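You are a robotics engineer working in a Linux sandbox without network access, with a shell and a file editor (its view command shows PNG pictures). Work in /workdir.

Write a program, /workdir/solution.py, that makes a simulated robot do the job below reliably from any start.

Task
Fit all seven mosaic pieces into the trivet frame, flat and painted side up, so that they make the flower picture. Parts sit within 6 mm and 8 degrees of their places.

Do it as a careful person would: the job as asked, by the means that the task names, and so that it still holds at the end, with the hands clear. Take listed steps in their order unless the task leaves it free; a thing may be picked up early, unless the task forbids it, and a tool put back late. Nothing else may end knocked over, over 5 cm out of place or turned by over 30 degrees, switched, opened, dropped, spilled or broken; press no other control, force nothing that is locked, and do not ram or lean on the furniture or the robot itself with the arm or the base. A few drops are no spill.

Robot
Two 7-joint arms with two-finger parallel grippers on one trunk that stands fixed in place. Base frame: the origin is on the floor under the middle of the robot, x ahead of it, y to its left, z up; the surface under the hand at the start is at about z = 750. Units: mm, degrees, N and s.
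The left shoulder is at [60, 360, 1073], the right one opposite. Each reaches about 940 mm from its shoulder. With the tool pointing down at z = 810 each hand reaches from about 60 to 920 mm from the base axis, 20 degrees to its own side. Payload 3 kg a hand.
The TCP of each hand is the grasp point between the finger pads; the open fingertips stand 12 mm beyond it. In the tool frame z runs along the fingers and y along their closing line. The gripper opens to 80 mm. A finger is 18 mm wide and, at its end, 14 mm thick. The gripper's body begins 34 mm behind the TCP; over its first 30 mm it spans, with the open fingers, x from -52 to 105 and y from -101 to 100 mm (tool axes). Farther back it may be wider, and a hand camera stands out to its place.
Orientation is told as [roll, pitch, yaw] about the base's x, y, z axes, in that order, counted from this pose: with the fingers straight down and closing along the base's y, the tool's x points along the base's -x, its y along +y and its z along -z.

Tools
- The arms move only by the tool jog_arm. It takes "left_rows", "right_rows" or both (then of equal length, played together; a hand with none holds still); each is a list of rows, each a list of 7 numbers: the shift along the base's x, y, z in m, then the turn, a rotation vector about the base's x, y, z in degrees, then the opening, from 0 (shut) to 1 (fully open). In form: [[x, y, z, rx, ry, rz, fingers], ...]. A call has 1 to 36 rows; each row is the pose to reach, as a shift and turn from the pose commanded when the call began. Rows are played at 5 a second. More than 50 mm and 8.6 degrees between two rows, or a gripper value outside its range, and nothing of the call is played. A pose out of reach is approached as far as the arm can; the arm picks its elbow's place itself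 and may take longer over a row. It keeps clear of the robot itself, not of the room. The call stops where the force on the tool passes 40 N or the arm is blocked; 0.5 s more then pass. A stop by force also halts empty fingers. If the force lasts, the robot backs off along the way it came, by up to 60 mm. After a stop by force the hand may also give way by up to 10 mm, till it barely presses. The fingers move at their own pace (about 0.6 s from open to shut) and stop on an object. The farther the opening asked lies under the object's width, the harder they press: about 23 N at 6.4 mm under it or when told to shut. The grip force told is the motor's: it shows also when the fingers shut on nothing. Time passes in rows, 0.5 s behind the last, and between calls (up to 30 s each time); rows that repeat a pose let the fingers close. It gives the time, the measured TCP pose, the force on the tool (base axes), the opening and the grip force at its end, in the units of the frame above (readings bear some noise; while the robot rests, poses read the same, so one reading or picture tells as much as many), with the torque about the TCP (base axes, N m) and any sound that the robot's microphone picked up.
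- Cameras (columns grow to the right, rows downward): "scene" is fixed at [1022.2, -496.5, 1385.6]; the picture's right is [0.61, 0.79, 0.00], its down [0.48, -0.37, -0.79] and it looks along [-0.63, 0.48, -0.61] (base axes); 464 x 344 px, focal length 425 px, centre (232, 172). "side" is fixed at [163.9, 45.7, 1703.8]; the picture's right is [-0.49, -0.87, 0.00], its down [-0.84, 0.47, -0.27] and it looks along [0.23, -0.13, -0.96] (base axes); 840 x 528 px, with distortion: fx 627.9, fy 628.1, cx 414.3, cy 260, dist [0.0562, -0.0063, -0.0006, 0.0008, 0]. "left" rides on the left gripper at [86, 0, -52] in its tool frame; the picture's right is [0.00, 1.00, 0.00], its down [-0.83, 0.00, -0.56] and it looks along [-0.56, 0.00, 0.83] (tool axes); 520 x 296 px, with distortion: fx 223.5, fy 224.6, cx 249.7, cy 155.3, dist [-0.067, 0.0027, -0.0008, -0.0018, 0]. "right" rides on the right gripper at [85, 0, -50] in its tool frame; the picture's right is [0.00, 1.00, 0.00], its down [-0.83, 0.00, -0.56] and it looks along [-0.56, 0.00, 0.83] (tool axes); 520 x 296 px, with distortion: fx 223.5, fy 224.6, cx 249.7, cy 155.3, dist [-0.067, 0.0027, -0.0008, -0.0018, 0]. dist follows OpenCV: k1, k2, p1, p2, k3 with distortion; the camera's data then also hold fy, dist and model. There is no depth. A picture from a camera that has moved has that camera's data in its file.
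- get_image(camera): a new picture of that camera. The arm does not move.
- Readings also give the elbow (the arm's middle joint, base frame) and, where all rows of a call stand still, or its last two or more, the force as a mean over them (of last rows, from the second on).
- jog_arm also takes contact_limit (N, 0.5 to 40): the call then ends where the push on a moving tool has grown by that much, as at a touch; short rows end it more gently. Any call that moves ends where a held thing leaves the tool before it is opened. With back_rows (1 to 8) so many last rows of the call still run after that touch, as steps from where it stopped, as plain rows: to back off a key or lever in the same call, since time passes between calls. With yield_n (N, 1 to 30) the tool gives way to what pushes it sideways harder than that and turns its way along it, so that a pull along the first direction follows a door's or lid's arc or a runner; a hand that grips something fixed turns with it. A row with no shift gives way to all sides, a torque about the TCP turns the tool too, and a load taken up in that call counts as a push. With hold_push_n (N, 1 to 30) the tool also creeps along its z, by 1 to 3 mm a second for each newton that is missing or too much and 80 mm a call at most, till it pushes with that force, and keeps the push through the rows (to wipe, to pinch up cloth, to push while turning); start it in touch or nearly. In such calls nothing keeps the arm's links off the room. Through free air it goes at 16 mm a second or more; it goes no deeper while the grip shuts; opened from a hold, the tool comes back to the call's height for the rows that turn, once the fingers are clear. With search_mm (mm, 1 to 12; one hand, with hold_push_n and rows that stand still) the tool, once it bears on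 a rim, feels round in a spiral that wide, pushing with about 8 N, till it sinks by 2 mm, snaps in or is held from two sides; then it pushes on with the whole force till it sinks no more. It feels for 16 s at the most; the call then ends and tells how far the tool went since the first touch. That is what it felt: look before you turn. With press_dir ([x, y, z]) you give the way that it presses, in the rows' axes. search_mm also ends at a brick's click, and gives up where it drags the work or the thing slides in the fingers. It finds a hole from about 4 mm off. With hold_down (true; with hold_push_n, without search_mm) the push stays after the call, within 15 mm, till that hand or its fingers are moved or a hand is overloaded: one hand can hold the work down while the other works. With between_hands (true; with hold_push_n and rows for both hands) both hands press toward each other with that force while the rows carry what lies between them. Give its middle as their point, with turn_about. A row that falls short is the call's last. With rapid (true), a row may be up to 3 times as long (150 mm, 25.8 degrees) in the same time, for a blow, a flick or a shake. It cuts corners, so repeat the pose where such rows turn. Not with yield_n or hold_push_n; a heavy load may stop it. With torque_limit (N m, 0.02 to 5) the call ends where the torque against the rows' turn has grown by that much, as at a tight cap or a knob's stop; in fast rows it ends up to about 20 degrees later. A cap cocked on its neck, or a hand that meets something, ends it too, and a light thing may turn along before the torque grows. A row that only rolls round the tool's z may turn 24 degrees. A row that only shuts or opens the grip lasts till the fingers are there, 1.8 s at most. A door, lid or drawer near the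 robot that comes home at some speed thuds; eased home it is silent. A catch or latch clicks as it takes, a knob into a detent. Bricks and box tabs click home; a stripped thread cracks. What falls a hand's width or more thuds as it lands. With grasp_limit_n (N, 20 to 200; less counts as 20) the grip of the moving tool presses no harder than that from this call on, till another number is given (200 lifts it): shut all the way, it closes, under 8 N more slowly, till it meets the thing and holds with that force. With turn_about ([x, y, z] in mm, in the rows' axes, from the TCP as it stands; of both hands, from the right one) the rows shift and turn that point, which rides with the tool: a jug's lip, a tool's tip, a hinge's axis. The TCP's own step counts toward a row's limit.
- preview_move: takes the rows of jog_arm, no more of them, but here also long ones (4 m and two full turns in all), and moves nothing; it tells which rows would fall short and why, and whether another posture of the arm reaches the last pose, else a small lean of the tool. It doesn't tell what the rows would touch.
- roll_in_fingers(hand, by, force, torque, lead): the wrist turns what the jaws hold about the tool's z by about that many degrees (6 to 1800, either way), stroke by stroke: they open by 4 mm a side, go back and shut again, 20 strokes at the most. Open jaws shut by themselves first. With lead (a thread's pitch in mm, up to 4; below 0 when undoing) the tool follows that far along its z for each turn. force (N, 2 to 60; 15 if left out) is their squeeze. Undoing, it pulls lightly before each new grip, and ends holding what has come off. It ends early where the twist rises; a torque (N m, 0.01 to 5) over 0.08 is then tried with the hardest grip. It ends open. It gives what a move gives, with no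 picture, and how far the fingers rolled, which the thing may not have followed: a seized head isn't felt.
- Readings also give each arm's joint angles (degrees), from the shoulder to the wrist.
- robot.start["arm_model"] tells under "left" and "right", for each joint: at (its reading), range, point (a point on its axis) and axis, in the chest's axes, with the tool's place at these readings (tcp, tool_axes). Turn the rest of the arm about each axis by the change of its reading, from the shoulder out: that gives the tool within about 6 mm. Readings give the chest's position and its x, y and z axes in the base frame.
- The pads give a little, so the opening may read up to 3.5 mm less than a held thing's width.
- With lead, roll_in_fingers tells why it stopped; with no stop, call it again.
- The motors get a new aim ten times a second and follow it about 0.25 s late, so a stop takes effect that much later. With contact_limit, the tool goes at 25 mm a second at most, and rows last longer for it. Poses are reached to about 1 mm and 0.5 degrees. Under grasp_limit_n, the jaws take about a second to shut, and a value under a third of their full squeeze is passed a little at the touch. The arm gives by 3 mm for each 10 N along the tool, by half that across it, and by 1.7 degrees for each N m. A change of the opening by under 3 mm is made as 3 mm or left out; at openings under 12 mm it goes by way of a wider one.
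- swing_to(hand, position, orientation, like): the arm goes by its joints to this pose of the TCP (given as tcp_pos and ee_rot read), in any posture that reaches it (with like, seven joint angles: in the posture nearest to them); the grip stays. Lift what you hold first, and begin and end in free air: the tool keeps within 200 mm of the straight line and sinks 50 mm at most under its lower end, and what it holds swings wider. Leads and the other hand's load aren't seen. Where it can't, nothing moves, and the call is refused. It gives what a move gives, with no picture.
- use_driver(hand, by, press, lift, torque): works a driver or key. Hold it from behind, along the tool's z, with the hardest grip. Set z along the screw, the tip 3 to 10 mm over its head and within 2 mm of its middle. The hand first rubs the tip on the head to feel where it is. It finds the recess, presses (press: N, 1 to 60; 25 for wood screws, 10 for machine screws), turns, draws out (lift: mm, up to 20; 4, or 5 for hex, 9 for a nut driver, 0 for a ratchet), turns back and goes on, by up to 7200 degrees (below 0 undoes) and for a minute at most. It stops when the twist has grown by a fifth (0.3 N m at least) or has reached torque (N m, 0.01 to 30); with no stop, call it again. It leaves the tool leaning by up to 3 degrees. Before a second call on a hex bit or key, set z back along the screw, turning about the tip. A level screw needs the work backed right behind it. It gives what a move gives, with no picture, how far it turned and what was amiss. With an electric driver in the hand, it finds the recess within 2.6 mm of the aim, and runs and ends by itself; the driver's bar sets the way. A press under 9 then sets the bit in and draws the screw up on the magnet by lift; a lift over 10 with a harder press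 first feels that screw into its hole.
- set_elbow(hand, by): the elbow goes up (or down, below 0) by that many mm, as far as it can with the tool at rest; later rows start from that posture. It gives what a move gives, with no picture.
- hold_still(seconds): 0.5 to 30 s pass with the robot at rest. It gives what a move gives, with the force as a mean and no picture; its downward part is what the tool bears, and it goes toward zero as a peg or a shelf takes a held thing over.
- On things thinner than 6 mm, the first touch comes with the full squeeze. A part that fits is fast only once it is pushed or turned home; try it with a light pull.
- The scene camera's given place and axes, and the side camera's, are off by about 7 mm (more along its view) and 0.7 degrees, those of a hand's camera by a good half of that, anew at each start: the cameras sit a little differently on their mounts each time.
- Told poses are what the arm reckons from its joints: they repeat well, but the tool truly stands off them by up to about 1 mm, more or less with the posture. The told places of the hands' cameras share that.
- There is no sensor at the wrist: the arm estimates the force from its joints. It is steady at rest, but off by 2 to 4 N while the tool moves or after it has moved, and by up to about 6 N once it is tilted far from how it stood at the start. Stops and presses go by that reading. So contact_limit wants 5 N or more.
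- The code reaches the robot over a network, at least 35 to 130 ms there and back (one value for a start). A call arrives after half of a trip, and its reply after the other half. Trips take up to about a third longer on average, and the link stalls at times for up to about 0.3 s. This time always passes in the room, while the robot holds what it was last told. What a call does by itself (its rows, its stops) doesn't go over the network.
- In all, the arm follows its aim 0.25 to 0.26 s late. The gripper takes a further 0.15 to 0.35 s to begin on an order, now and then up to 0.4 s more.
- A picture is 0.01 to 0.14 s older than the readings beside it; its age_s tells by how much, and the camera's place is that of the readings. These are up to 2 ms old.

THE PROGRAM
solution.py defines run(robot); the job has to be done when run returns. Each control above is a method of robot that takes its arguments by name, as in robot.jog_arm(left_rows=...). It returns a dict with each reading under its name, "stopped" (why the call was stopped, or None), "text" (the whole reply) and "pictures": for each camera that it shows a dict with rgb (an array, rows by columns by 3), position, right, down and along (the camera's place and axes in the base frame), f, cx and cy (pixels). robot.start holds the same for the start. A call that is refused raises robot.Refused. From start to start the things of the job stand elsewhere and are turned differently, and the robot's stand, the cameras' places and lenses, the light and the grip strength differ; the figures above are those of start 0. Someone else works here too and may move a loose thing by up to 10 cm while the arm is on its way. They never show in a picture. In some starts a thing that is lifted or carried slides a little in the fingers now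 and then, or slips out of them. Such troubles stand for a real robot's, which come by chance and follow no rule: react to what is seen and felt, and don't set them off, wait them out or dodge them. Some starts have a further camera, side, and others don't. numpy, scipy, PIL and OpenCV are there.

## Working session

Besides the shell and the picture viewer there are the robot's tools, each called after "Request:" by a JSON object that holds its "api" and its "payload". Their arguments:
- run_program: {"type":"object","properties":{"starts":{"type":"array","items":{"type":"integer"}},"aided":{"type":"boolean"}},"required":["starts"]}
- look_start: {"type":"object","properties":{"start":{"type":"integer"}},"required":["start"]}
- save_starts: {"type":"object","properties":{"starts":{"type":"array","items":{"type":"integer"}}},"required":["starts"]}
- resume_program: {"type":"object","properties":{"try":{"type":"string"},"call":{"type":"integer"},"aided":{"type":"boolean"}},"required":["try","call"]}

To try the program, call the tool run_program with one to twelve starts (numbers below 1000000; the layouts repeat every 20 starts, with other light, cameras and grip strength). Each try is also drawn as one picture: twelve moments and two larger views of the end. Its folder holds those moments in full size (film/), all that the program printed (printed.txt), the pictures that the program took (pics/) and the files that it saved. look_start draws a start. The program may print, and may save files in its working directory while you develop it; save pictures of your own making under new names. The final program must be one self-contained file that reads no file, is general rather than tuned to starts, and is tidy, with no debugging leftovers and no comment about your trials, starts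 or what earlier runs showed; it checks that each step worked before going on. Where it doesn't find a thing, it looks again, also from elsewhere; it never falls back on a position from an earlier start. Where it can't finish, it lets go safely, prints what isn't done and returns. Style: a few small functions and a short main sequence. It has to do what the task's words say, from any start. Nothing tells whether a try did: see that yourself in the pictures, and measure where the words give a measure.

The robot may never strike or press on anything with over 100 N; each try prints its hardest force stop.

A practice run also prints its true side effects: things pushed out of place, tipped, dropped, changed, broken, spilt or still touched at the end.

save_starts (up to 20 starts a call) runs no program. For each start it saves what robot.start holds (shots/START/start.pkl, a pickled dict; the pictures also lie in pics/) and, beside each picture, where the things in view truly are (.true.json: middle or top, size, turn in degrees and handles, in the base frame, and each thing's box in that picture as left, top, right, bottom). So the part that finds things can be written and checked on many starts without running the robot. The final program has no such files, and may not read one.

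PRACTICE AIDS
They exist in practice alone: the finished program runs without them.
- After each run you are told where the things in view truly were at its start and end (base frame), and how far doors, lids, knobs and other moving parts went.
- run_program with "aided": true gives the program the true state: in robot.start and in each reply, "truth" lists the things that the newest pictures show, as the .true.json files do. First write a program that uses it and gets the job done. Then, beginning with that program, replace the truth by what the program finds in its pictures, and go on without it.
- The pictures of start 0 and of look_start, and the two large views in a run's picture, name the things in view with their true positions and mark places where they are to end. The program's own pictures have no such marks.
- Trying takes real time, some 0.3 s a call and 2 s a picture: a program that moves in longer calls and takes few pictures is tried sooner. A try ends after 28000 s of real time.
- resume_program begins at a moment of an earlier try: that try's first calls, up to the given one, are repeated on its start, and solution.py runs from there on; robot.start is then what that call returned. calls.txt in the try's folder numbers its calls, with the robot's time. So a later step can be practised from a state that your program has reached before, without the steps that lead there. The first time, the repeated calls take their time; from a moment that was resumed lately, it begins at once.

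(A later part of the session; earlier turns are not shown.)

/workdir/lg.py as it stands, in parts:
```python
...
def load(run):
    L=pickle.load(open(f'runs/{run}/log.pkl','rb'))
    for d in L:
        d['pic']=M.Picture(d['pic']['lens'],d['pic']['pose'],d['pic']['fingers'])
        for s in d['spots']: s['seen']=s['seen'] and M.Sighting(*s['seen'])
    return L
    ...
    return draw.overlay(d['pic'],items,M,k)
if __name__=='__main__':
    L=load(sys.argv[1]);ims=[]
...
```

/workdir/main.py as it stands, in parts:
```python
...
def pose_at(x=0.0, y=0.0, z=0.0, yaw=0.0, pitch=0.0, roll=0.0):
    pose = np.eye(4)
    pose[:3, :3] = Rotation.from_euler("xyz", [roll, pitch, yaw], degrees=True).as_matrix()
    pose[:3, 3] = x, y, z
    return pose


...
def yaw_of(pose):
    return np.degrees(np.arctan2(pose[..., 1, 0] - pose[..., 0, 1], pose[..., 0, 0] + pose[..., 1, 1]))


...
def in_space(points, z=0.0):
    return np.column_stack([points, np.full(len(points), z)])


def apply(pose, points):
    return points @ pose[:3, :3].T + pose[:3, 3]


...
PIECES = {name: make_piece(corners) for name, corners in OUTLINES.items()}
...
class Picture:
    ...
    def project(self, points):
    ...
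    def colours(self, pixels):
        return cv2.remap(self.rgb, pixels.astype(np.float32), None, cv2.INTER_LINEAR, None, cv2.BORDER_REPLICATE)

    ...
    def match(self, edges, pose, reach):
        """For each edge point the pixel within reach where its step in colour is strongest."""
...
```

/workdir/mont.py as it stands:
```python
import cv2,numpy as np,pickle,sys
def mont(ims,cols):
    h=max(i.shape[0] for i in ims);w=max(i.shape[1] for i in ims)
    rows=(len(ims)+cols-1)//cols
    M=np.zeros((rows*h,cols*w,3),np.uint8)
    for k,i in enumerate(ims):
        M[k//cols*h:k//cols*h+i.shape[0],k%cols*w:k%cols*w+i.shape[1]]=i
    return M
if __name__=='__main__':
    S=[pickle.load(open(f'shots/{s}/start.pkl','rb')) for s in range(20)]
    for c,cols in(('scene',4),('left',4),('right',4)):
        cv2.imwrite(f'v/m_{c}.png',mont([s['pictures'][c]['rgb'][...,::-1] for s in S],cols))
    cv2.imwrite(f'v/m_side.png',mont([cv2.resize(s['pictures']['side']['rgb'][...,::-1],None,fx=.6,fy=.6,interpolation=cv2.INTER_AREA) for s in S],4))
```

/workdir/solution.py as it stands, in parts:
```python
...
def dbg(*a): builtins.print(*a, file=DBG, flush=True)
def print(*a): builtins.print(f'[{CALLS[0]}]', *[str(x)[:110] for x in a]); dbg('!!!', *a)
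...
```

Request:
{"api": "run_program", "payload": {"starts": [11,12,14,17,18,19], "aided": true}}

```text
start 11: the program ran to its end; ended at 305 s after 176 calls; force stops 0; side effects: none; picture: runs/017_start11/film.png
truly, at the start (base frame, mm): trivet frame middle [707.0, -23.0, 756.0], turned -4.0 degrees; mosaic piece middle [536.0, -136.0, 756.0], turned -158.0 degrees; mosaic piece middle [593.0, -358.0, 756.0], turned 142.0 degrees; mosaic piece middle [687.0, 141.0, 756.0], turned -149.0 degrees; mosaic piece middle [549.0, -36.0, 756.0], turned -77.0 degrees; mosaic piece middle [578.0, 136.0, 756.0], turned 26.0 degrees; mosaic piece middle [717.0, -313.0, 756.0], turned 129.0 degrees; mosaic piece middle [635.0, -209.0, 756.0], turned -17.0 degrees
truly, at the end (base frame, mm): trivet frame middle [708.0, -23.0, 756.0], turned -3.0 degrees; mosaic piece middle [705.0, -26.0, 764.0], turned -93.0 degrees; mosaic piece middle [748.0, 16.0, 764.0], turned -93.0 degrees; mosaic piece middle [752.0, -38.0, 764.0], turned -93.0 degrees; mosaic piece middle [733.0, -68.0, 764.0], turned -93.0 degrees; mosaic piece middle [668.0, -60.0, 764.0], turned -93.0 degrees; mosaic piece middle [664.0, 2.0, 764.0], turned -93.0 degrees; mosaic piece middle [683.0, 22.0, 764.0], turned -93.0 degrees
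truly, parts that move: lighter trigger slides from 0 (shut) to 8 (open) mm: -0 at the start, -0 to -0 on the way, -0 at the end; pink booklet cover turns from 0 (shut) to 178 (open) degrees: -0 at the start, -0 to -0 on the way, -0 at the end
[176] The mosaic is complete.
[176] real 331 cpu 36 pictures 46

start 12: the program ran to its end; ended at 311 s after 181 calls; force stops 0; side effects: none; picture: runs/017_start12/film.png
truly, at the start (base frame, mm): trivet frame middle [606.0, -47.0, 756.0], turned -76.0 degrees; mosaic piece middle [594.0, -354.0, 756.0], turned 166.0 degrees; mosaic piece middle [731.0, -189.0, 756.0], turned -113.0 degrees; mosaic piece middle [654.0, 191.0, 756.0], turned -168.0 degrees; mosaic piece middle [538.0, 210.0, 756.0], turned -6.0 degrees; mosaic piece middle [680.0, 106.0, 756.0], turned 143.0 degrees; mosaic piece middle [719.0, -327.0, 756.0], turned 46.0 degrees; mosaic piece middle [560.0, -227.0, 756.0], turned -68.0 degrees; new tea light middle [830.0, 60.0, 761.0], turned -90.0 degrees; new tea light middle [842.0, 115.0, 761.0], turned -90.0 degrees; amber candle holder middle [900.0, 0.0, 767.0], turned -90.0 degrees; candle snuffer middle [948.0, 161.0, 759.0], turned -90.0 degrees
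truly, at the end (base frame, mm): trivet frame middle [602.0, -47.0, 756.0], turned -76.0 degrees; mosaic piece middle [600.0, -52.0, 764.0], turned -76.0 degrees; mosaic piece middle [629.0, 1.0, 764.0], turned -76.0 degrees; mosaic piece middle [647.0, -49.0, 764.0], turned -77.0 degrees; mosaic piece middle [640.0, -83.0, 764.0], turned -76.0 degrees; mosaic piece middle [575.0, -94.0, 764.0], turned -76.0 degrees; mosaic piece middle [554.0, -38.0, 764.0], turned -76.0 degrees; mosaic piece middle [565.0, -12.0, 764.0], turned -76.0 degrees
truly, parts that move: lighter trigger slides from 0 (shut) to 8 (open) mm: -0 at the start, -0 to -0 on the way, -0 at the end; pink booklet cover turns from 0 (shut) to 178 (open) degrees: -0 at the start, -0 to -0 on the way, -0 at the end
[181] The mosaic is complete.
[181] real 315 cpu 38 pictures 46

start 14: the program ran to its end; ended at 421 s after 226 calls; force stops 0; side effects: none; picture: runs/017_start14/film.png
truly, at the start (base frame, mm): trivet frame middle [736.0, -1.0, 756.0], turned -91.0 degrees; mosaic piece middle [611.0, -293.0, 756.0], turned -7.0 degrees; mosaic piece middle [733.0, -155.0, 756.0], turned 167.0 degrees; mosaic piece middle [596.0, -34.0, 756.0], turned 12.0 degrees; mosaic piece middle [629.0, 203.0, 756.0], turned 112.0 degrees; mosaic piece middle [764.0, 144.0, 756.0], turned 50.0 degrees; mosaic piece middle [774.0, -320.0, 756.0], turned 44.0 degrees; mosaic piece middle [632.0, -157.0, 756.0], turned -15.0 degrees
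truly, at the end (base frame, mm): trivet frame middle [716.0, 3.0, 756.0], turned -90.0 degrees; mosaic piece middle [611.0, -293.0, 756.0], turned -7.0 degrees; mosaic piece middle [753.0, 43.0, 764.0], turned -90.0 degrees; mosaic piece middle [761.0, -9.0, 764.0], turned -90.0 degrees; mosaic piece middle [744.0, -41.0, 764.0], turned -90.0 degrees; mosaic piece middle [678.0, -37.0, 764.0], turned -90.0 degrees; mosaic piece middle [774.0, -320.0, 756.0], turned 44.0 degrees; mosaic piece middle [702.0, 123.0, 756.0], turned 90.0 degrees
truly, parts that move: lighter trigger slides from 0 (shut) to 8 (open) mm: -0 at the start, -0 to -0 on the way, -0 at the end; pink booklet cover turns from 0 (shut) to 178 (open) degrees: -0 at the start, -0 to -0 on the way, -0 at the end
[85] The left hand didn't get there: stopped in row 4 (left hand): the held thing left the tool; the commanded pose
[212] The leaves can't be taken as planned.
[225] The leaves can't be taken or slid.
[226] Not laid: leaves, stem, flower centre.
[226] real 429 cpu 64 pictures 65

start 17: the program ran to its end; ended at 303 s after 176 calls; force stops 0; side effects: none; picture: runs/017_start17/film.png
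truly, at the start (base frame, mm): trivet frame middle [634.0, 118.0, 756.0], turned -84.0 degrees; mosaic piece middle [579.0, -266.0, 756.0], turned -126.0 degrees; mosaic piece middle [603.0, -103.0, 756.0], turned 99.0 degrees; mosaic piece middle [492.0, 104.0, 756.0], turned 81.0 degrees; mosaic piece middle [501.0, -155.0, 756.0], turned 82.0 degrees; mosaic piece middle [560.0, 287.0, 756.0], turned -114.0 degrees; mosaic piece middle [680.0, -237.0, 756.0], turned -103.0 degrees; mosaic piece middle [509.0, -54.0, 756.0], turned 147.0 degrees; new tea light middle [780.0, 160.0, 761.0], turned -90.0 degrees; new tea light middle [792.0, 215.0, 761.0], turned -90.0 degrees; amber candle holder middle [850.0, 100.0, 767.0], turned -90.0 degrees; candle snuffer middle [898.0, 261.0, 759.0], turned -90.0 degrees
truly, at the end (base frame, mm): trivet frame middle [634.0, 121.0, 756.0], turned -84.0 degrees; mosaic piece middle [631.0, 117.0, 764.0], turned -84.0 degrees; mosaic piece middle [667.0, 165.0, 764.0], turned -84.0 degrees; mosaic piece middle [680.0, 113.0, 764.0], turned -84.0 degrees; mosaic piece middle [667.0, 80.0, 764.0], turned -84.0 degrees; mosaic piece middle [601.0, 77.0, 764.0], turned -84.0 degrees; mosaic piece middle [587.0, 137.0, 764.0], turned -84.0 degrees; mosaic piece middle [602.0, 161.0, 764.0], turned -84.0 degrees
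truly, parts that move: lighter trigger slides from 0 (shut) to 8 (open) mm: -0 at the start, -0 to -0 on the way, -0 at the end; pink booklet cover turns from 0 (shut) to 178 (open) degrees: -0 at the start, -0 to -0 on the way, -0 at the end
[176] The mosaic is complete.
[176] real 334 cpu 37 pictures 45

start 18: the program ran to its end; ended at 508 s after 265 calls; force stops 0; side effects: none; picture: runs/017_start18/film.png
truly, at the start (base frame, mm): trivet frame middle [696.0, 167.0, 756.0], turned 101.0 degrees; mosaic piece middle [691.0, -94.0, 756.0], turned -111.0 degrees; mosaic piece middle [589.0, -13.0, 756.0], turned 128.0 degrees; mosaic piece middle [699.0, 355.0, 756.0], turned 51.0 degrees; mosaic piece middle [515.0, 241.0, 756.0], turned 19.0 degrees; mosaic piece middle [605.0, 326.0, 756.0], turned -36.0 degrees; mosaic piece middle [712.0, -278.0, 756.0], turned -41.0 degrees; mosaic piece middle [573.0, -201.0, 756.0], turned -137.0 degrees
truly, at the end (base frame, mm): trivet frame middle [698.0, 168.0, 756.0], turned 102.0 degrees; mosaic piece middle [696.0, 164.0, 764.0], turned -78.0 degrees; mosaic piece middle [727.0, 216.0, 764.0], turned -78.0 degrees; mosaic piece middle [745.0, 165.0, 764.0], turned -78.0 degrees; mosaic piece middle [734.0, 132.0, 764.0], turned -79.0 degrees; mosaic piece middle [671.0, 122.0, 764.0], turned -78.0 degrees; mosaic piece middle [650.0, 180.0, 764.0], turned -79.0 degrees; mosaic piece middle [662.0, 205.0, 764.0], turned -78.0 degrees
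truly, parts that move: lighter trigger slides from 0 (shut) to 8 (open) mm: -0 at the start, -0 to -0 on the way, -0 at the end; pink booklet cover turns from 0 (shut) to 178 (open) degrees: -0 at the start, -0 to -0 on the way, -0 at the end
[23] The right hand didn't feel a piece where it was seen.
[63] The left hand didn't get there: stopped in row 4 (left hand): the held thing left the tool; the commanded pose
[138] The leaves can't be taken as planned.
[155] The leaves can't be taken as planned.
[265] The mosaic is complete.
[265] real 512 cpu 76 pictures 71

start 19: the program ran to its end; ended at 471 s after 253 calls; force stops 0; side effects: none; picture: runs/017_start19/film.png
truly, at the start (base frame, mm): trivet frame middle [627.0, 0.0, 756.0], turned -98.0 degrees; mosaic piece middle [500.0, -235.0, 756.0], turned -169.0 degrees; mosaic piece middle [602.0, -183.0, 756.0], turned 161.0 degrees; mosaic piece middle [476.0, 248.0, 756.0], turned 35.0 degrees; mosaic piece middle [578.0, 193.0, 756.0], turned 123.0 degrees; mosaic piece middle [487.0, 99.0, 756.0], turned -104.0 degrees; mosaic piece middle [610.0, -312.0, 756.0], turned 79.0 degrees; mosaic piece middle [486.0, -82.0, 756.0], turned 21.0 degrees; new tea light middle [792.0, 165.0, 761.0], turned -90.0 degrees; new tea light middle [780.0, 110.0, 761.0], turned -90.0 degrees; lid middle [955.0, -240.0, 969.0], turned -50.0 degrees; pink booklet cover middle [837.0, -410.0, 753.0], turned to -0.0 degrees (shut 0.0, open 178.0); pink booklet middle [837.0, -409.0, 751.0], turned -98.0 degrees; candle snuffer middle [898.0, 211.0, 759.0], turned -90.0 degrees; amber candle holder middle [850.0, 50.0, 767.0], turned -90.0 degrees; water bottle middle [955.0, -240.0, 862.0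], turned -50.0 degrees
truly, at the end (base frame, mm): trivet frame middle [626.0, 0.0, 756.0], turned -97.0 degrees; mosaic piece middle [623.0, -3.0, 764.0], turned -97.0 degrees; mosaic piece middle [669.0, 35.0, 764.0], turned -97.0 degrees; mosaic piece middle [669.0, -18.0, 764.0], turned -97.0 degrees; mosaic piece middle [648.0, -47.0, 764.0], turned -98.0 degrees; mosaic piece middle [584.0, -35.0, 764.0], turned -97.0 degrees; mosaic piece middle [584.0, 24.0, 764.0], turned -98.0 degrees; mosaic piece middle [604.0, 47.0, 764.0], turned -97.0 degrees
truly, parts that move: pink booklet cover turns from 0 (shut) to 178 (open) degrees: -0 at the start, -0 to -0 on the way, -0 at the end; lighter trigger slides from 0 (shut) to 8 (open) mm: -0 at the start, -0 to -0 on the way, -0 at the end
[75] The left hand didn't get there: stopped in row 4 (left hand): the held thing left the tool; the commanded pose
[117] The left hand didn't get there: stopped in row 4 (left hand): the held thing left the tool; the commanded pose
[253] The mosaic is complete.
[253] real 469 cpu 63 pictures 66
```

```bash
cd /workdir; cat > sh.sh <<'EOF'
#!/bin/bash
# sh.sh RUN from to : compact view of dbg between call numbers
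awk -v a=$2 -v b=$3 '{ if (match($0, /^ *\[[0-9]+\]/)) { s=$0; sub(/^ *\[/,"",s); sub(/\].*/,"",s); c=s+0 } if (c>=a && c<=b) print }' runs/$1/dbg.txt | grep -vE "pic[0-9]+ .* n[0-9]+  \(" | sed 's/stopped in row [0-9]* ([a-z]* hand): //; s/the force on the tool changed by as much as was asked;[a-z ]*/touch /' | cut -c1-170
EOF
chmod +x sh.sh; ./sh.sh 017_start14 80 230 | grep -vE "pic[0-9]+ (two|three|side|trivet).*\[" | head -120
```

```text
    [83] ease [ 0.2  0.3  0.4  0.1  0.2 -0.2] F [1.2, 1.2, -0.3] w 64.9
    width 55.3 44.0 yaw 50
    [85] stop: the held thing left the tool; the commanded pose is now the  [ 0.1  0.3 -0.3  0.   0.  -0.1] [0.1, -0.7, -1.7] w 45.2
!!! The left hand didn't get there: the held thing left the tool; the commanded pose is now the measured one.
[97] SURVEY 
    trivet frame (716.0,3.0,762.0 yaw -90.2 tilt 0.0) 
    side petals (628.0,207.0,766.6 yaw 111.5 tilt 8.0) 
    three dots (764.7,144.0,762.0 yaw 51.5 tilt 0.0) 
    stem (782.6,-319.1,762.0 yaw 44.1 tilt 0.0) 
    flower centre (612.3,-290.4,762.0 yaw -7.2 tilt 0.0) 
    top petals (593.2,-31.2,762.0 yaw 10.5 tilt 0.0) 
    leaves (626.7,-150.1,768.9 yaw -15.8 tilt 1.7) ['two dots']
[97] EXAMINE leaves
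    pic29 leaves        0.99/0.97 n292 [ 3.1  1.  -6.6  0.5 -0.8  0.4] (629.8,-149.1,762.3 yaw -15.4 tilt 1.1)
    -> LOOSE [ -65.3 -200.3   -7.7   -0.9    0.6   74.8]
[99] EXAMINE side petals
    -> LOOSE [-113.   253.6   -8.1   -0.8   -1.1 -158. ]
    RIM [-0.  -1.2  0. ] [0.8 6.5 9.2 5.9] (714.8,3.1,762.0 yaw -90.3 tilt 0.0) err [-1.2 -0.9  0.7]
    LAID two d[-1.4 -0.1 -0. ] strays []
[106] t=217.5 GRASP three dots left cost 1.5 w 53.0 grip (-2.7,0.0,6.5 yaw -90.0 tilt 0.0) to place
    [110] ease [ 0.3 -0.1  0.3  0.3 -0.   0.1] F [1.1, 0.7, -2.0] w 61.0
    width 51.7 44.2 yaw -39
    follow [0. 0. 0.]
    entry [-2.2  2.2  0.   0.   0.  -0. ] gap 3.2
    [116] ease [ 0.2  0.3 -0.3 -0.2 -0.2  0.1] F [1.0, 0.5, 0.9] w 51.5
    [117] ease [-0.4 -0.2  0.1  0.1 -0.1 -0.2] F [1.3, 0.8, 0.3] w 51.5
    [118] ease [-0.4 -0.2  0.9  0.2  0.  -0.2] F [1.6, 0.4, 2.1] w 51.5
[120] EXAMINE three dots
    -> laid [-1.4 -0.6  0.   0.   0.  -0.1]
    RIM [0. 1. 0.] [3.8 6.5 4.  6.1] (714.9,3.4,762.0 yaw -90.1 tilt 0.0) err [-0.1  0.4  0.9]
    LAID two d[-0.  -0.3 -0.1] three[ 1.  -0.6 -0.1] strays []
[124] t=244.1 GRASP side petals left cost 4.5 w 44.1 grip (-4.9,0.0,6.5 yaw -90.0 tilt 0.0) to place
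    [129] ease [-0.5  0.2  0.2  0.3  0.  -0.4] F [0.0, 0.6, -0.9] w 52.5
    width 43.2 44.2 yaw 22
    follow [-1.1 -0.5 -0. ]
    entry [-1.7 -0.6  0.   0.   0.  -0. ] gap 1.6
    [136] ease [-0.   0.2 -0.3  0.1 -0.2 -0.3] F [1.9, 0.5, -1.8] w 43.0
    [137] ease [-0.2 -0.3  0.5  0.1 -0.2  0.1] F [0.5, 1.3, -2.1] w 43.0
    [138] ease [-0.2 -0.   0.4  0.1 -0.2  0.2] F [1.3, 0.9, -1.9] w 43.0
[140] EXAMINE side petals
    -> laid [ 1.6 -1.   0.   0.   0.   0.2]
    RIM [ 0.  -1.2  0. ] [2.8 6.6 4.9 6.6] (715.4,1.7,762.0 yaw -89.8 tilt 0.0) err [-0.6 -0.3  0.2]
    LAID two d[-1.2 -0.2  0.1] three[-0.3 -0.3 -0. ] side [-0.4  0.6  0.1] strays []
[144] t=277.2 GRASP leaves right cost 0.4 w 43.9 grip (4.6,0.0,6.5 yaw 90.0 tilt 0.0) to place
    pic41 leaves        0.99/0.99 n294 [-0.1  0.4 -0.6  1.6  0.3  0.4] (629.8,-148.7,761.6 yaw -15.0 tilt 0.6)
    [150] ease [-0.2 -0.2 -0.2  0.  -0.3 -0.2] F [-1.2, -0.9, 0.3] w 52.0
    width 42.8 43.6 yaw 75
    pic42 leaves        0.82/0.71 n220 [-0.2  1.1  0.7 -0.2  0.2  0.1] (693.5,50.8,790.6 yaw -89.7 tilt 0.3)
    follow [ 1.9  0.4 -0.2]
    entry [ 1.5  0.2  0.   0.   0.  -0.2] gap 1.2
    [156] ease [-0.2 -0.2  0.1  0.2 -0.2  0.1] F [-1.5, -0.4, -0.5] w 42.8
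    [157] ease [ 0.4 -0.3  0.2  0.2 -0.2 -0.2] F [0.2, -1.5, -0.1] w 42.8
    [158] ease [ 0.6  0.3  1.1  0.  -0.1  0.2] F [-1.7, 1.0, 2.3] w 42.8
[160] EXAMINE leaves
    pic43 leaves        0.98/0.97 n291 [-1.  -0.6  0.6  0.8  1.1  0.5] (694.6,51.2,771.0 yaw -89.2 tilt 1.3)
    -> laid [-1.7  0.9  0.   0.   0.   0.8]
    RIM [ 0.2 -0.   0. ] [2.8 5.8 7.  6.6] (716.7,2.5,762.0 yaw -90.0 tilt 0.0) err [ 0.7 -0.5 -0. ]
    pic44 leaves        0.96/0.93 n285 [ 0.8 -0.1 -0.1  0.  -0.  -0.1] (694.8,51.5,769.9 yaw -89.4 tilt 0.0)
    LAID two d[-1.2 -0.6  0.2] three[-0.2 -0.6 -0.1] side [-0.5  0.3  0.1] leave[-0.8 -0.9  0.7] strays []
[164] t=311.8 GRASP top petals right cost 7.8 w 41.7 grip (-0.2,-1.8,6.5 yaw 172.9 tilt 0.0) to place
    pic45 top petals    0.97/0.97 n296 [0.3 0.1 0.5 0.5 0.3 1.3] (593.4,-31.1,762.5 yaw 11.9 tilt 0.6)
    [169] ease [ 0.2  0.3 -0.7  0.1 -0.1 -0.1] F [-0.4, -0.3, 0.6] w 50.0
    width 40.5 44.2 yaw -175
    pic46 top petals    NONE
    pic47 top petals    0.87/0.64 n242 [ 4.  -0.6 -1.1 -0.1 -0.5 -4.2] (767.6,-5.4,789.0 yaw -34.6 tilt 0.7)
    follow [-0.3 -0.2  0. ]
    entry [-1.  -1.1  0.   0.   0.   0.2] gap 1.8
    [177] ease [ 0.2  0.5  0.2  0.   0.1 -0.1] F [-0.5, -0.7, 0.5] w 39.8
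    [178] ease [-0.6 -0.3  0.1  0.   0.1  0.1] F [-1.0, 1.1, -0.2] w 39.8
    [179] ease [0.2 0.1 0.6 0.  0.1 0.1] F [-2.4, 0.0, 0.4] w 39.8
[181] EXAMINE top petals
    pic48 top petals    0.95/0.90 n292 [-0.7  0.4  0.4 -0.3 -0.1 -0. ] (764.8,-5.7,770.2 yaw -89.9 tilt 0.2)
    -> laid [0.7 0.5 0.  0.  0.  0.1]
    RIM [-0.2 -6.   0.4] [-0.2  3.7 11.6  4.7] (716.6,-3.3,762.0 yaw -89.5 tilt 0.0) err [ 0.6 -6.3  0.5]
    pic49 leaves        0.99/0.99 n293 [ 0.6  6.1  0.2  0.1 -0.  -0.3] (694.9,51.7,770.2 yaw -89.2 tilt 0.1)
    pic49 top petals    0.93/0.90 n286 [-0.2  5.7 -0.   0.  -0.  -0.5] (764.9,-5.2,770.0 yaw -89.9 tilt 0.0)
    LAID strays ['leaves', 'two dots', 'top petals', 'three dots', 'side petals']
[185] t=346.8 GRASP leaves left cost 14.4 w 43.9 grip (4.6,0.0,6.5 yaw -90.0 tilt 0.0) to (696.1,118.9,762.0 yaw 90.0 tilt 0.0)
    pic50 leaves        0.97/0.95 n286 [-1.9 -1.3 -0.2  0.3  0.4  0.2] (693.0,50.4,769.9 yaw -89.1 tilt 0.5)
    [191] ease [ 0.3  0.4  0.4 -0.   0.2  0.1] F [1.2, -1.0, -1.1] w 52.0
    width 42.8 43.8 yaw -179
    pic51 leaves        0.86/0.86 n236 [ 0.1  0.6  0.2  0.2  0.2 -0.1] (696.0,119.3,790.1 yaw 89.8 tilt 0.6)
    [197] ease [-0.2 -0.   1.1 -0.   0.2  0.1] F [-0.3, 0.6, 1.5] w 42.8
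    pic52 leaves        0.96/0.93 n285 [-0.5 -0.4  0.  -0.2  0.2 -0.1] (695.3,118.4,762.1 yaw 90.0 tilt 0.4)
[200] EXAMINE two dots
    -> LOOSE [-1.5  6.  -0.2 -0.2  0.3 -0.1]
[202] EXAMINE top petals
    pic54 top petals    0.95/0.91 n292 [-1.8 -0.8  0.3  0.1 -0.4  0.5] (763.1,-5.9,770.3 yaw -89.4 tilt 0.4)
    -> LOOSE [-1.3  5.5  0.3  0.1 -0.4  0.1]
[204] EXAMINE three dots
    -> LOOSE [-1.6  5.9 -0.6  0.   0.  -0.1]
[206] EXAMINE side petals
    -> LOOSE [-1.7  5.7  0.3 -0.9  0.6 -0.2]
    RIM [-0.  5.  0.] [3.6 4.7 9.9 5.7] (714.5,2.6,762.0 yaw -89.8 tilt 0.0) err [-1.5 -0.4  0.2]
    pic57 top petals    0.94/0.90 n289 [-0.4 -0.2 -0.1  0.  -0.  -0.1] (762.6,-6.2,769.9 yaw -89.6 tilt 0.0)
    LAID side [0.6 0.6 0.3] top p[0.4 0.4 0.3] two d[-0.1 -0.6  0.3] three[ 1.1 -0.4  0.2] strays []
[210] t=387.6 GRASP leaves left cost 11.0 w 43.0 grip (4.2,10.0,6.5 yaw -90.0 tilt 0.0) to place
    pic58 leaves        0.95/0.92 n280 [-0.3 -0.   0.5 -0.3  0.1 -0. ] (695.1,118.3,762.7 yaw 90.0 tilt 0.7)
!!! The leaves can't be taken as planned.
[221] SURVEY 
    trivet frame (716.6,2.2,762.0 yaw -89.7 tilt 0.0) 
    stem (782.7,-319.1,762.0 yaw 43.7 tilt 0.0) 
    flower centre (612.0,-290.5,762.0 yaw -7.5 tilt 0.0) 
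    leaves (769.4,-26.6,762.0 yaw -179.9 tilt 0.0) ['side petals', 'top petals', 'two dots', 'three dots']
[221] EXAMINE leaves
    pic63 leaves        0.90/0.92 n64 [ 0.1 57.9  2.1  0.7 -2.5  2. ] (769.5,31.3,764.1 yaw -178.0 tilt 2.6)
    -> LOOSE [ 74.2 -19.   -5.9   2.5  -1.4 -88.2]
    RIM [0. 0. 0.] [ 2.9  4.3 11.   6.6] (716.9,3.4,762.0 yaw -90.1 tilt 0.0) err [ 0.9  0.4 -0.1]
    pic64 top petals    0.93/0.88 n285 [-0.   0.1  0.2  0.  -0.1  0. ] (764.9,-5.6,770.2 yaw -89.8 tilt 0.1)
    LAID side [0.6 0.5 0.1] top p[0.3 0.3 0.3] two d[-0.1 -0.6  0.3] three[ 1.  -0.4  0. ] strays ['leaves']
!!! The leaves can't be taken or slid.
!!! Not laid: leaves, stem, flower centre.
!!! real 429 cpu 64 pictures 65
```

```bash
cd /workdir; ./sh.sh 017_start18 120 175 | grep -vE "pic[0-9]+ (two|three|side|trivet).*\[" | head -70
```

```text
    [121] ease [-0.  -0.5  0.1  0.1  0.1 -0.2] F [-3.3, 0.7, 0.5] w 52.0
    width 43.4 23.0 yaw -72
    follow [ 0.6  0.9 -0.1]
    entry [-0.6  0.   0.   0.   0.  -0. ] gap 0.9
    [127] ease [ 0.2  0.  -0.1  0.1 -0.1  0.2] F [-3.5, 0.9, 0.6] w 43.2
    [128] ease [-0.4  0.2 -0.4  0.1 -0.1  0.2] F [-4.2, 3.2, 1.1] w 43.2
    [129] ease [-0.1  0.3  0.8 -0.1  0.1 -0.1] F [-3.3, 2.3, 2.8] w 43.2
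[131] EXAMINE side petals
    -> laid [ 1.6 -0.8  0.   0.   0.  -0.3]
    RIM [ 0.1 -0.4  0.4] [3.8 8.2 4.3 5. ] (698.7,166.6,762.0 yaw -79.3 tilt 0.0) err [-0.3 -1.4 -0.3]
    LAID two d[-1.3  0.8 -0.2] three[-0.4  0.7 -0.4] side [-0.2  0.5 -0.8] strays []
[135] t=257.8 GRASP leaves left cost 3.2 w 43.9 grip (4.6,-4.0,6.5 yaw 90.0 tilt 0.0) to place
    pic38 leaves        0.98/0.97 n291 [-1.2 -3.1  0.2  0.8 -0.6 -0.2] (579.8,-202.8,762.2 yaw -137.7 tilt 0.9)
!!! The leaves can't be taken as planned.
[147] SURVEY 
    trivet frame (698.2,166.7,762.0 yaw -79.4 tilt 0.0) 
    leaves (580.6,-199.3,762.0 yaw -137.5 tilt 0.0) 
    stem (712.2,-283.6,762.0 yaw -41.8 tilt 0.0) 
    top petals (696.5,354.1,762.0 yaw 49.6 tilt 0.0) 
    flower centre (694.1,-91.5,762.0 yaw -110.9 tilt 0.0) ['two dots', 'three dots', 'side petals']
    RIM [-0.2  0.8  0. ] [2.9 7.3 4.3 4.2] (699.2,168.9,762.0 yaw -78.9 tilt 0.0) err [0.2 0.9 0.1]
    LAID two d[-0.5  0.8 -0.1] three[ 0.4  0.7 -0.4] side [ 0.6  0.5 -0.7] strays []
[150] t=292.8 GRASP leaves left cost 14.2 w 43.9 grip (4.6,-4.0,6.5 yaw -90.0 tilt 0.0) to place
    pic44 leaves        0.99/0.98 n293 [-0.1 -2.6 -0.1 -0.3 -0.1 -0.2] (580.5,-201.9,761.9 yaw -137.7 tilt 0.3)
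!!! The leaves can't be taken as planned.
[165] SURVEY 
    trivet frame (698.0,167.6,762.0 yaw -79.2 tilt 0.0) 
    leaves (580.8,-199.4,762.0 yaw -137.4 tilt 0.0) 
    stem (712.3,-283.8,762.0 yaw -41.8 tilt 0.0) 
    top petals (696.5,354.4,762.0 yaw 49.7 tilt 0.0) 
    flower centre (694.2,-91.7,762.0 yaw -111.0 tilt 0.0) ['two dots', 'three dots', 'side petals']
    RIM [ 0.  -0.2  0.4] [3.3 6.7 4.2 4.3] (698.9,168.6,762.0 yaw -78.5 tilt 0.0) err [-0.1  0.6  0.5]
    LAID two d[-0.5  1.1 -0.5] three[ 0.   0.4 -0.8] side [ 0.6  0.2 -1.1] strays []
[168] t=340.1 GRASP leaves right cost 29.2 w 54.9 grip (-1.0,9.2,6.5 yaw -133.4 tilt 0.0) to (636.5,-17.4,762.0 yaw 120.0 tilt 0.0)
    pic50 leaves        0.94/0.97 n278 [ 0.2 -1.2 -0.1 -0.   0.3 -0. ] (580.9,-200.6,761.9 yaw -137.4 tilt 0.3)
    [172] ease [-0.2 -0.1  0.1 -0.1 -0.1 -0.1] F [-1.4, 1.3, -0.4] w 62.8
    width 54.0 22.6 yaw 89
    pic51 leaves        0.95/0.98 n260 [-0.6  0.8  0.5  0.2 -0.2  0. ] (635.9,-16.5,790.7 yaw 120.2 tilt 0.3)
```

```bash
cd /workdir; grep -B4 -h "held thing left" runs/01[1-7]_*/dbg.txt | grep -E "GRASP|width|stop:" | sed 's/stopped in //; s/the held thing left the tool; the commanded pose is now the//' | cut -c1-150; ./sh.sh 017_start18 15 30 | head; grep -A3 "CALIB left" runs/017_start18/dbg.txt | head -3;  grep -E "pic(6|7|8|9) " runs/017_start18/dbg.txt
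```

```text
[175] t=361.3 GRASP side petals right cost 1.0 w 44.1 grip (-4.9,0.0,6.5 yaw 90.0 tilt 0.0) to place
    width 43.4 23.5 yaw 13
    [182] stop: row 8 (right hand):  [-3.5 -0.4  0.2  0.   0.2  0.3] [-0.8, 0.1, 0.2] w 6.5
[96] t=194.3 GRASP side petals left cost 1.0 w 44.1 grip (-4.9,0.0,6.5 yaw -90.0 tilt 0.0) to place
    width 43.1 36.2 yaw -95
    [103] stop: row 8 (left hand):   [-42.  117.4   0.    0.2  -0.2  28.7] [-2.7, -0.3, 1.8] w 25.1
[131] t=260.9 GRASP leaves right cost 0.4 w 43.9 grip (4.6,0.0,6.5 yaw 90.0 tilt 0.0) to place
    width 42.8 36.3 yaw 22
    [138] stop: row 6 (right hand):  [ -3.5 -90.5  -0.9   0.2   0.2   3.4] [-0.4, 0.3, 0.0] w 0.0
[58] t=132.4 GRASP three dots left cost 1.9 w 53.0 grip (-2.7,0.0,6.5 yaw -90.0 tilt 0.0) to place
    width 51.8 25.0 yaw 22
    [64] stop: row 4 (left hand):   [ 0.2 -0.5  0.3 -0.1 -0.  -0. ] [0.0, 1.2, 0.0] w 0.0
[77] t=151.1 GRASP three dots left cost 1.2 w 56.6 grip (0.0,2.2,6.5 yaw 0.0 tilt 0.0) to place
    width 55.3 44.0 yaw 50
    [85] stop: row 4 (left hand):   [ 0.1  0.3 -0.3  0.   0.  -0.1] [0.1, -0.7, -1.7] w 45.2
[56] t=120.3 GRASP two dots left cost 1.5 w 63.3 grip (-2.6,2.2,6.5 yaw 50.0 tilt 0.0) to place
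    width 62.4 23.2 yaw -176
    [63] stop: row 4 (left hand):   [-0.1 -0.2  0.  -0.  -0.1  0. ] [-1.0, 0.5, 1.3] w 52.4
[66] t=133.5 GRASP three dots left cost 0.4 w 60.2 grip (3.6,-3.6,6.5 yaw 44.9 tilt 0.0) to place
    width 59.0 32.7 yaw -59
    [75] stop: row 4 (left hand):   [-45.3  59.   -0.7   0.    0.   -2.9] [-1.8, 0.2, -0.5] w 38.9
[110] t=214.5 GRASP side petals left cost 1.0 w 44.1 grip (-4.9,0.0,6.5 yaw 90.0 tilt 0.0) to place
    width 43.2 33.0 yaw -147
    [117] stop: row 4 (left hand):   [ 0.   0.6 -0.1  0.1 -0.1  0.1] [0.4, -0.5, -1.0] w 33.1
    [23] ease [ 0.4  0.1  0.4 -0.1 -0.1 -0. ] F [-1.2, 0.4, 2.1] w 0.0
!!! The right hand didn't feel a piece where it was seen.
CALIB left -0.4 [-4.71, 0.71, -10.57, -0.01, -0.27, 0.23]
    pic6 two dots      1.00/1.00 n288  (592.4,-17.8,756.8 yaw 127.4 tilt 0.1)
    pic6 three dots    0.74/0.65 n221  (587.0,-22.0,763.7 yaw -52.6 tilt 2.8)
    pic6 two dots      1.00/1.00 n288  (592.4,-17.8,756.8 yaw 127.4 tilt 0.1)
    pic6 three dots    0.74/0.65 n221  (587.0,-22.0,763.7 yaw -52.6 tilt 2.8)
    pic6 side petals   0.63/0.69 n223  (693.8,-275.3,775.5 yaw -129.1 tilt 8.2)
    pic6 leaves        0.97/0.94 n286  (583.6,-203.7,755.3 yaw -136.7 tilt 2.1)
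    pic6 top petals    0.68/0.78 n209  (715.7,-285.1,755.6 yaw 136.2 tilt 6.8)
    pic6 stem          0.94/0.89 n305  (713.8,-286.0,757.0 yaw -41.3 tilt 0.4)
    pic6 flower centre 0.83/0.76 n255  (698.6,-94.8,752.5 yaw -110.6 tilt 0.6)
    pic7 trivet frame  0.64/0.64 n141  (877.4,-329.0,761.4 yaw 171.9 tilt 0.7)
    pic7 two dots      1.00/1.00 n341  (592.8,-15.5,754.7 yaw 127.4 tilt 0.3)
    pic7 three dots    0.76/0.71 n264  (590.0,-13.3,751.7 yaw -52.1 tilt 3.9)
    pic7 side petals   0.67/0.77 n213  (584.5,-199.6,766.9 yaw 44.9 tilt 9.6)
    pic7 leaves        0.99/0.99 n294  (583.9,-202.7,754.4 yaw -137.1 tilt 0.6)
    pic7 top petals    0.67/0.79 n206  (713.9,-279.4,773.0 yaw 140.1 tilt 17.1)
    pic7 stem          0.98/0.95 n316  (716.6,-286.2,753.8 yaw -41.4 tilt 1.6)
    pic7 flower centre 0.94/0.90 n291  (696.6,-93.9,753.8 yaw -110.5 tilt 1.1)
    pic8 side petals   0.64/0.70 n225  (693.9,-276.3,778.7 yaw -126.6 tilt 13.6)
    pic8 leaves        0.99/0.97 n292  (584.2,-203.1,754.3 yaw -136.9 tilt 2.2)
    pic8 top petals    0.69/0.80 n212  (715.8,-284.4,755.5 yaw 136.2 tilt 7.1)
    pic8 stem          0.96/0.93 n309  (713.4,-285.1,757.6 yaw -41.2 tilt 0.5)
    pic8 flower centre 0.84/0.76 n255  (697.7,-94.3,753.4 yaw -110.6 tilt 0.5)
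    pic9 trivet frame  0.62/0.62 n136  (877.4,-329.1,761.4 yaw -98.0 tilt 0.6)
    pic9 two dots      1.00/1.00 n340  (665.6,-6.7,754.5 yaw 134.2 tilt 0.4)
    pic9 three dots    0.75/0.70 n262  (663.6,-9.3,758.5 yaw -44.7 tilt 4.0)
    pic9 side petals   0.65/0.75 n213  (584.9,-199.5,767.7 yaw 45.2 tilt 11.7)
    pic9 leaves        0.99/0.99 n294  (584.1,-202.6,755.1 yaw -136.8 tilt 1.5)
    pic9 top petals    0.68/0.81 n208  (714.4,-280.1,770.9 yaw 140.0 tilt 15.7)
    pic9 stem          0.96/0.92 n311  (716.6,-286.5,752.8 yaw -41.4 tilt 0.7)
    pic9 flower centre 0.92/0.87 n284  (696.7,-93.8,753.5 yaw -110.6 tilt 1.0)
```

```bash
cd /workdir; cat > t_rim.py <<'EOF'
import lg,pickle,glob,os,numpy as np,cv2,sys
import main as M
from numpy.linalg import norm,inv
from mont import mont
def dataset():
    out=[]
    for r in sorted(glob.glob('runs/0*/log.pkl')):
        if int(r[5:8])<16: continue
        L=pickle.load(open(r,'rb'))
        for k,d in enumerate(L):
            t=[x for x in d['truth'] or [] if x['name']==M.FRAME]
            if d.get('rim') and t:
                guess,solids,res=d['rim']
                T=M.pose_at(*t[0]['centre'][:2],762,t[0]['yaw']);T=T@M.pose_at(yaw=90*np.round((M.yaw_of(guess)-M.yaw_of(T))/90))
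                s=d['spots'][0]
                # mosaic pieces as seen in this picture, against truth: gives the hand's own offset
                offs=[]
                P=[x for x in d['truth'] if 'mosaic' in x['name']]
                for q in d['spots'][1:]:
                    if q['seen'] and q['name']!=M.FRAME:
                        O=M.PIECES[q['name']].outline;c=M.apply(q['seen'][0],M.in_space([(O.min(0)+O.max(0))/2]))[0,:2]
                        e=min((c-x['centre'][:2] for x in P),key=norm)
                        if norm(e)<4: offs.append(e)
                out.append(dict(run=r[5:-8],k=k,hand=d['hand'],pic=d['pic'],truth=T,guess=guess,solids=solids,old=res,offs=offs,joint=s['seen'],before=s['guess'],laid=s['laid'],poses=s['poses']))
    return out
def picture(d): return M.Picture(d['pic']['lens'],d['pic']['pose'],d['pic']['fingers'])
def rectified(d,k=3):
    p=picture(d);p.rgb=d['pic']['lens']['rgb'].astype(np.float32);s=np.arange(-100,100,1/k)
    g=np.stack(np.meshgrid(s,-s),-1)
    im=p.colours(p.project(M.apply(d['truth'],M.in_space(g.reshape(-1,2)))).reshape(g.shape))[...,::-1].clip(0,255).astype(np.uint8).copy()
    for h in (66.5,79):
        for a in (-1,1):
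            for b in (-60,0,60):
                for x,y in ((a*h,b),(b,a*h)): cv2.circle(im,(int((x+100)*k),int((100-y)*k)),1,(0,255,0),-1)
    cv2.putText(im,f"{d['run']} {d['k']}",(5,15),0,.5,(0,0,255),1);return im
if __name__=='__main__':
    D=dataset();pickle.dump(D,open('v/rims.pkl','wb'));print(len(D))
    sel=[d for d in D if (d['run'],d['k']) in (('017_start14',49),('017_start14',44),('016_start13',53),('016_start13',18))]+[[d for d in D if d['run']==r][3] for r in ('017_start18','016_start10')]
    cv2.imwrite('v/a.png',mont([rectified(d) for d in sel],3))
EOF
python t_rim.py
```

```text
78
```

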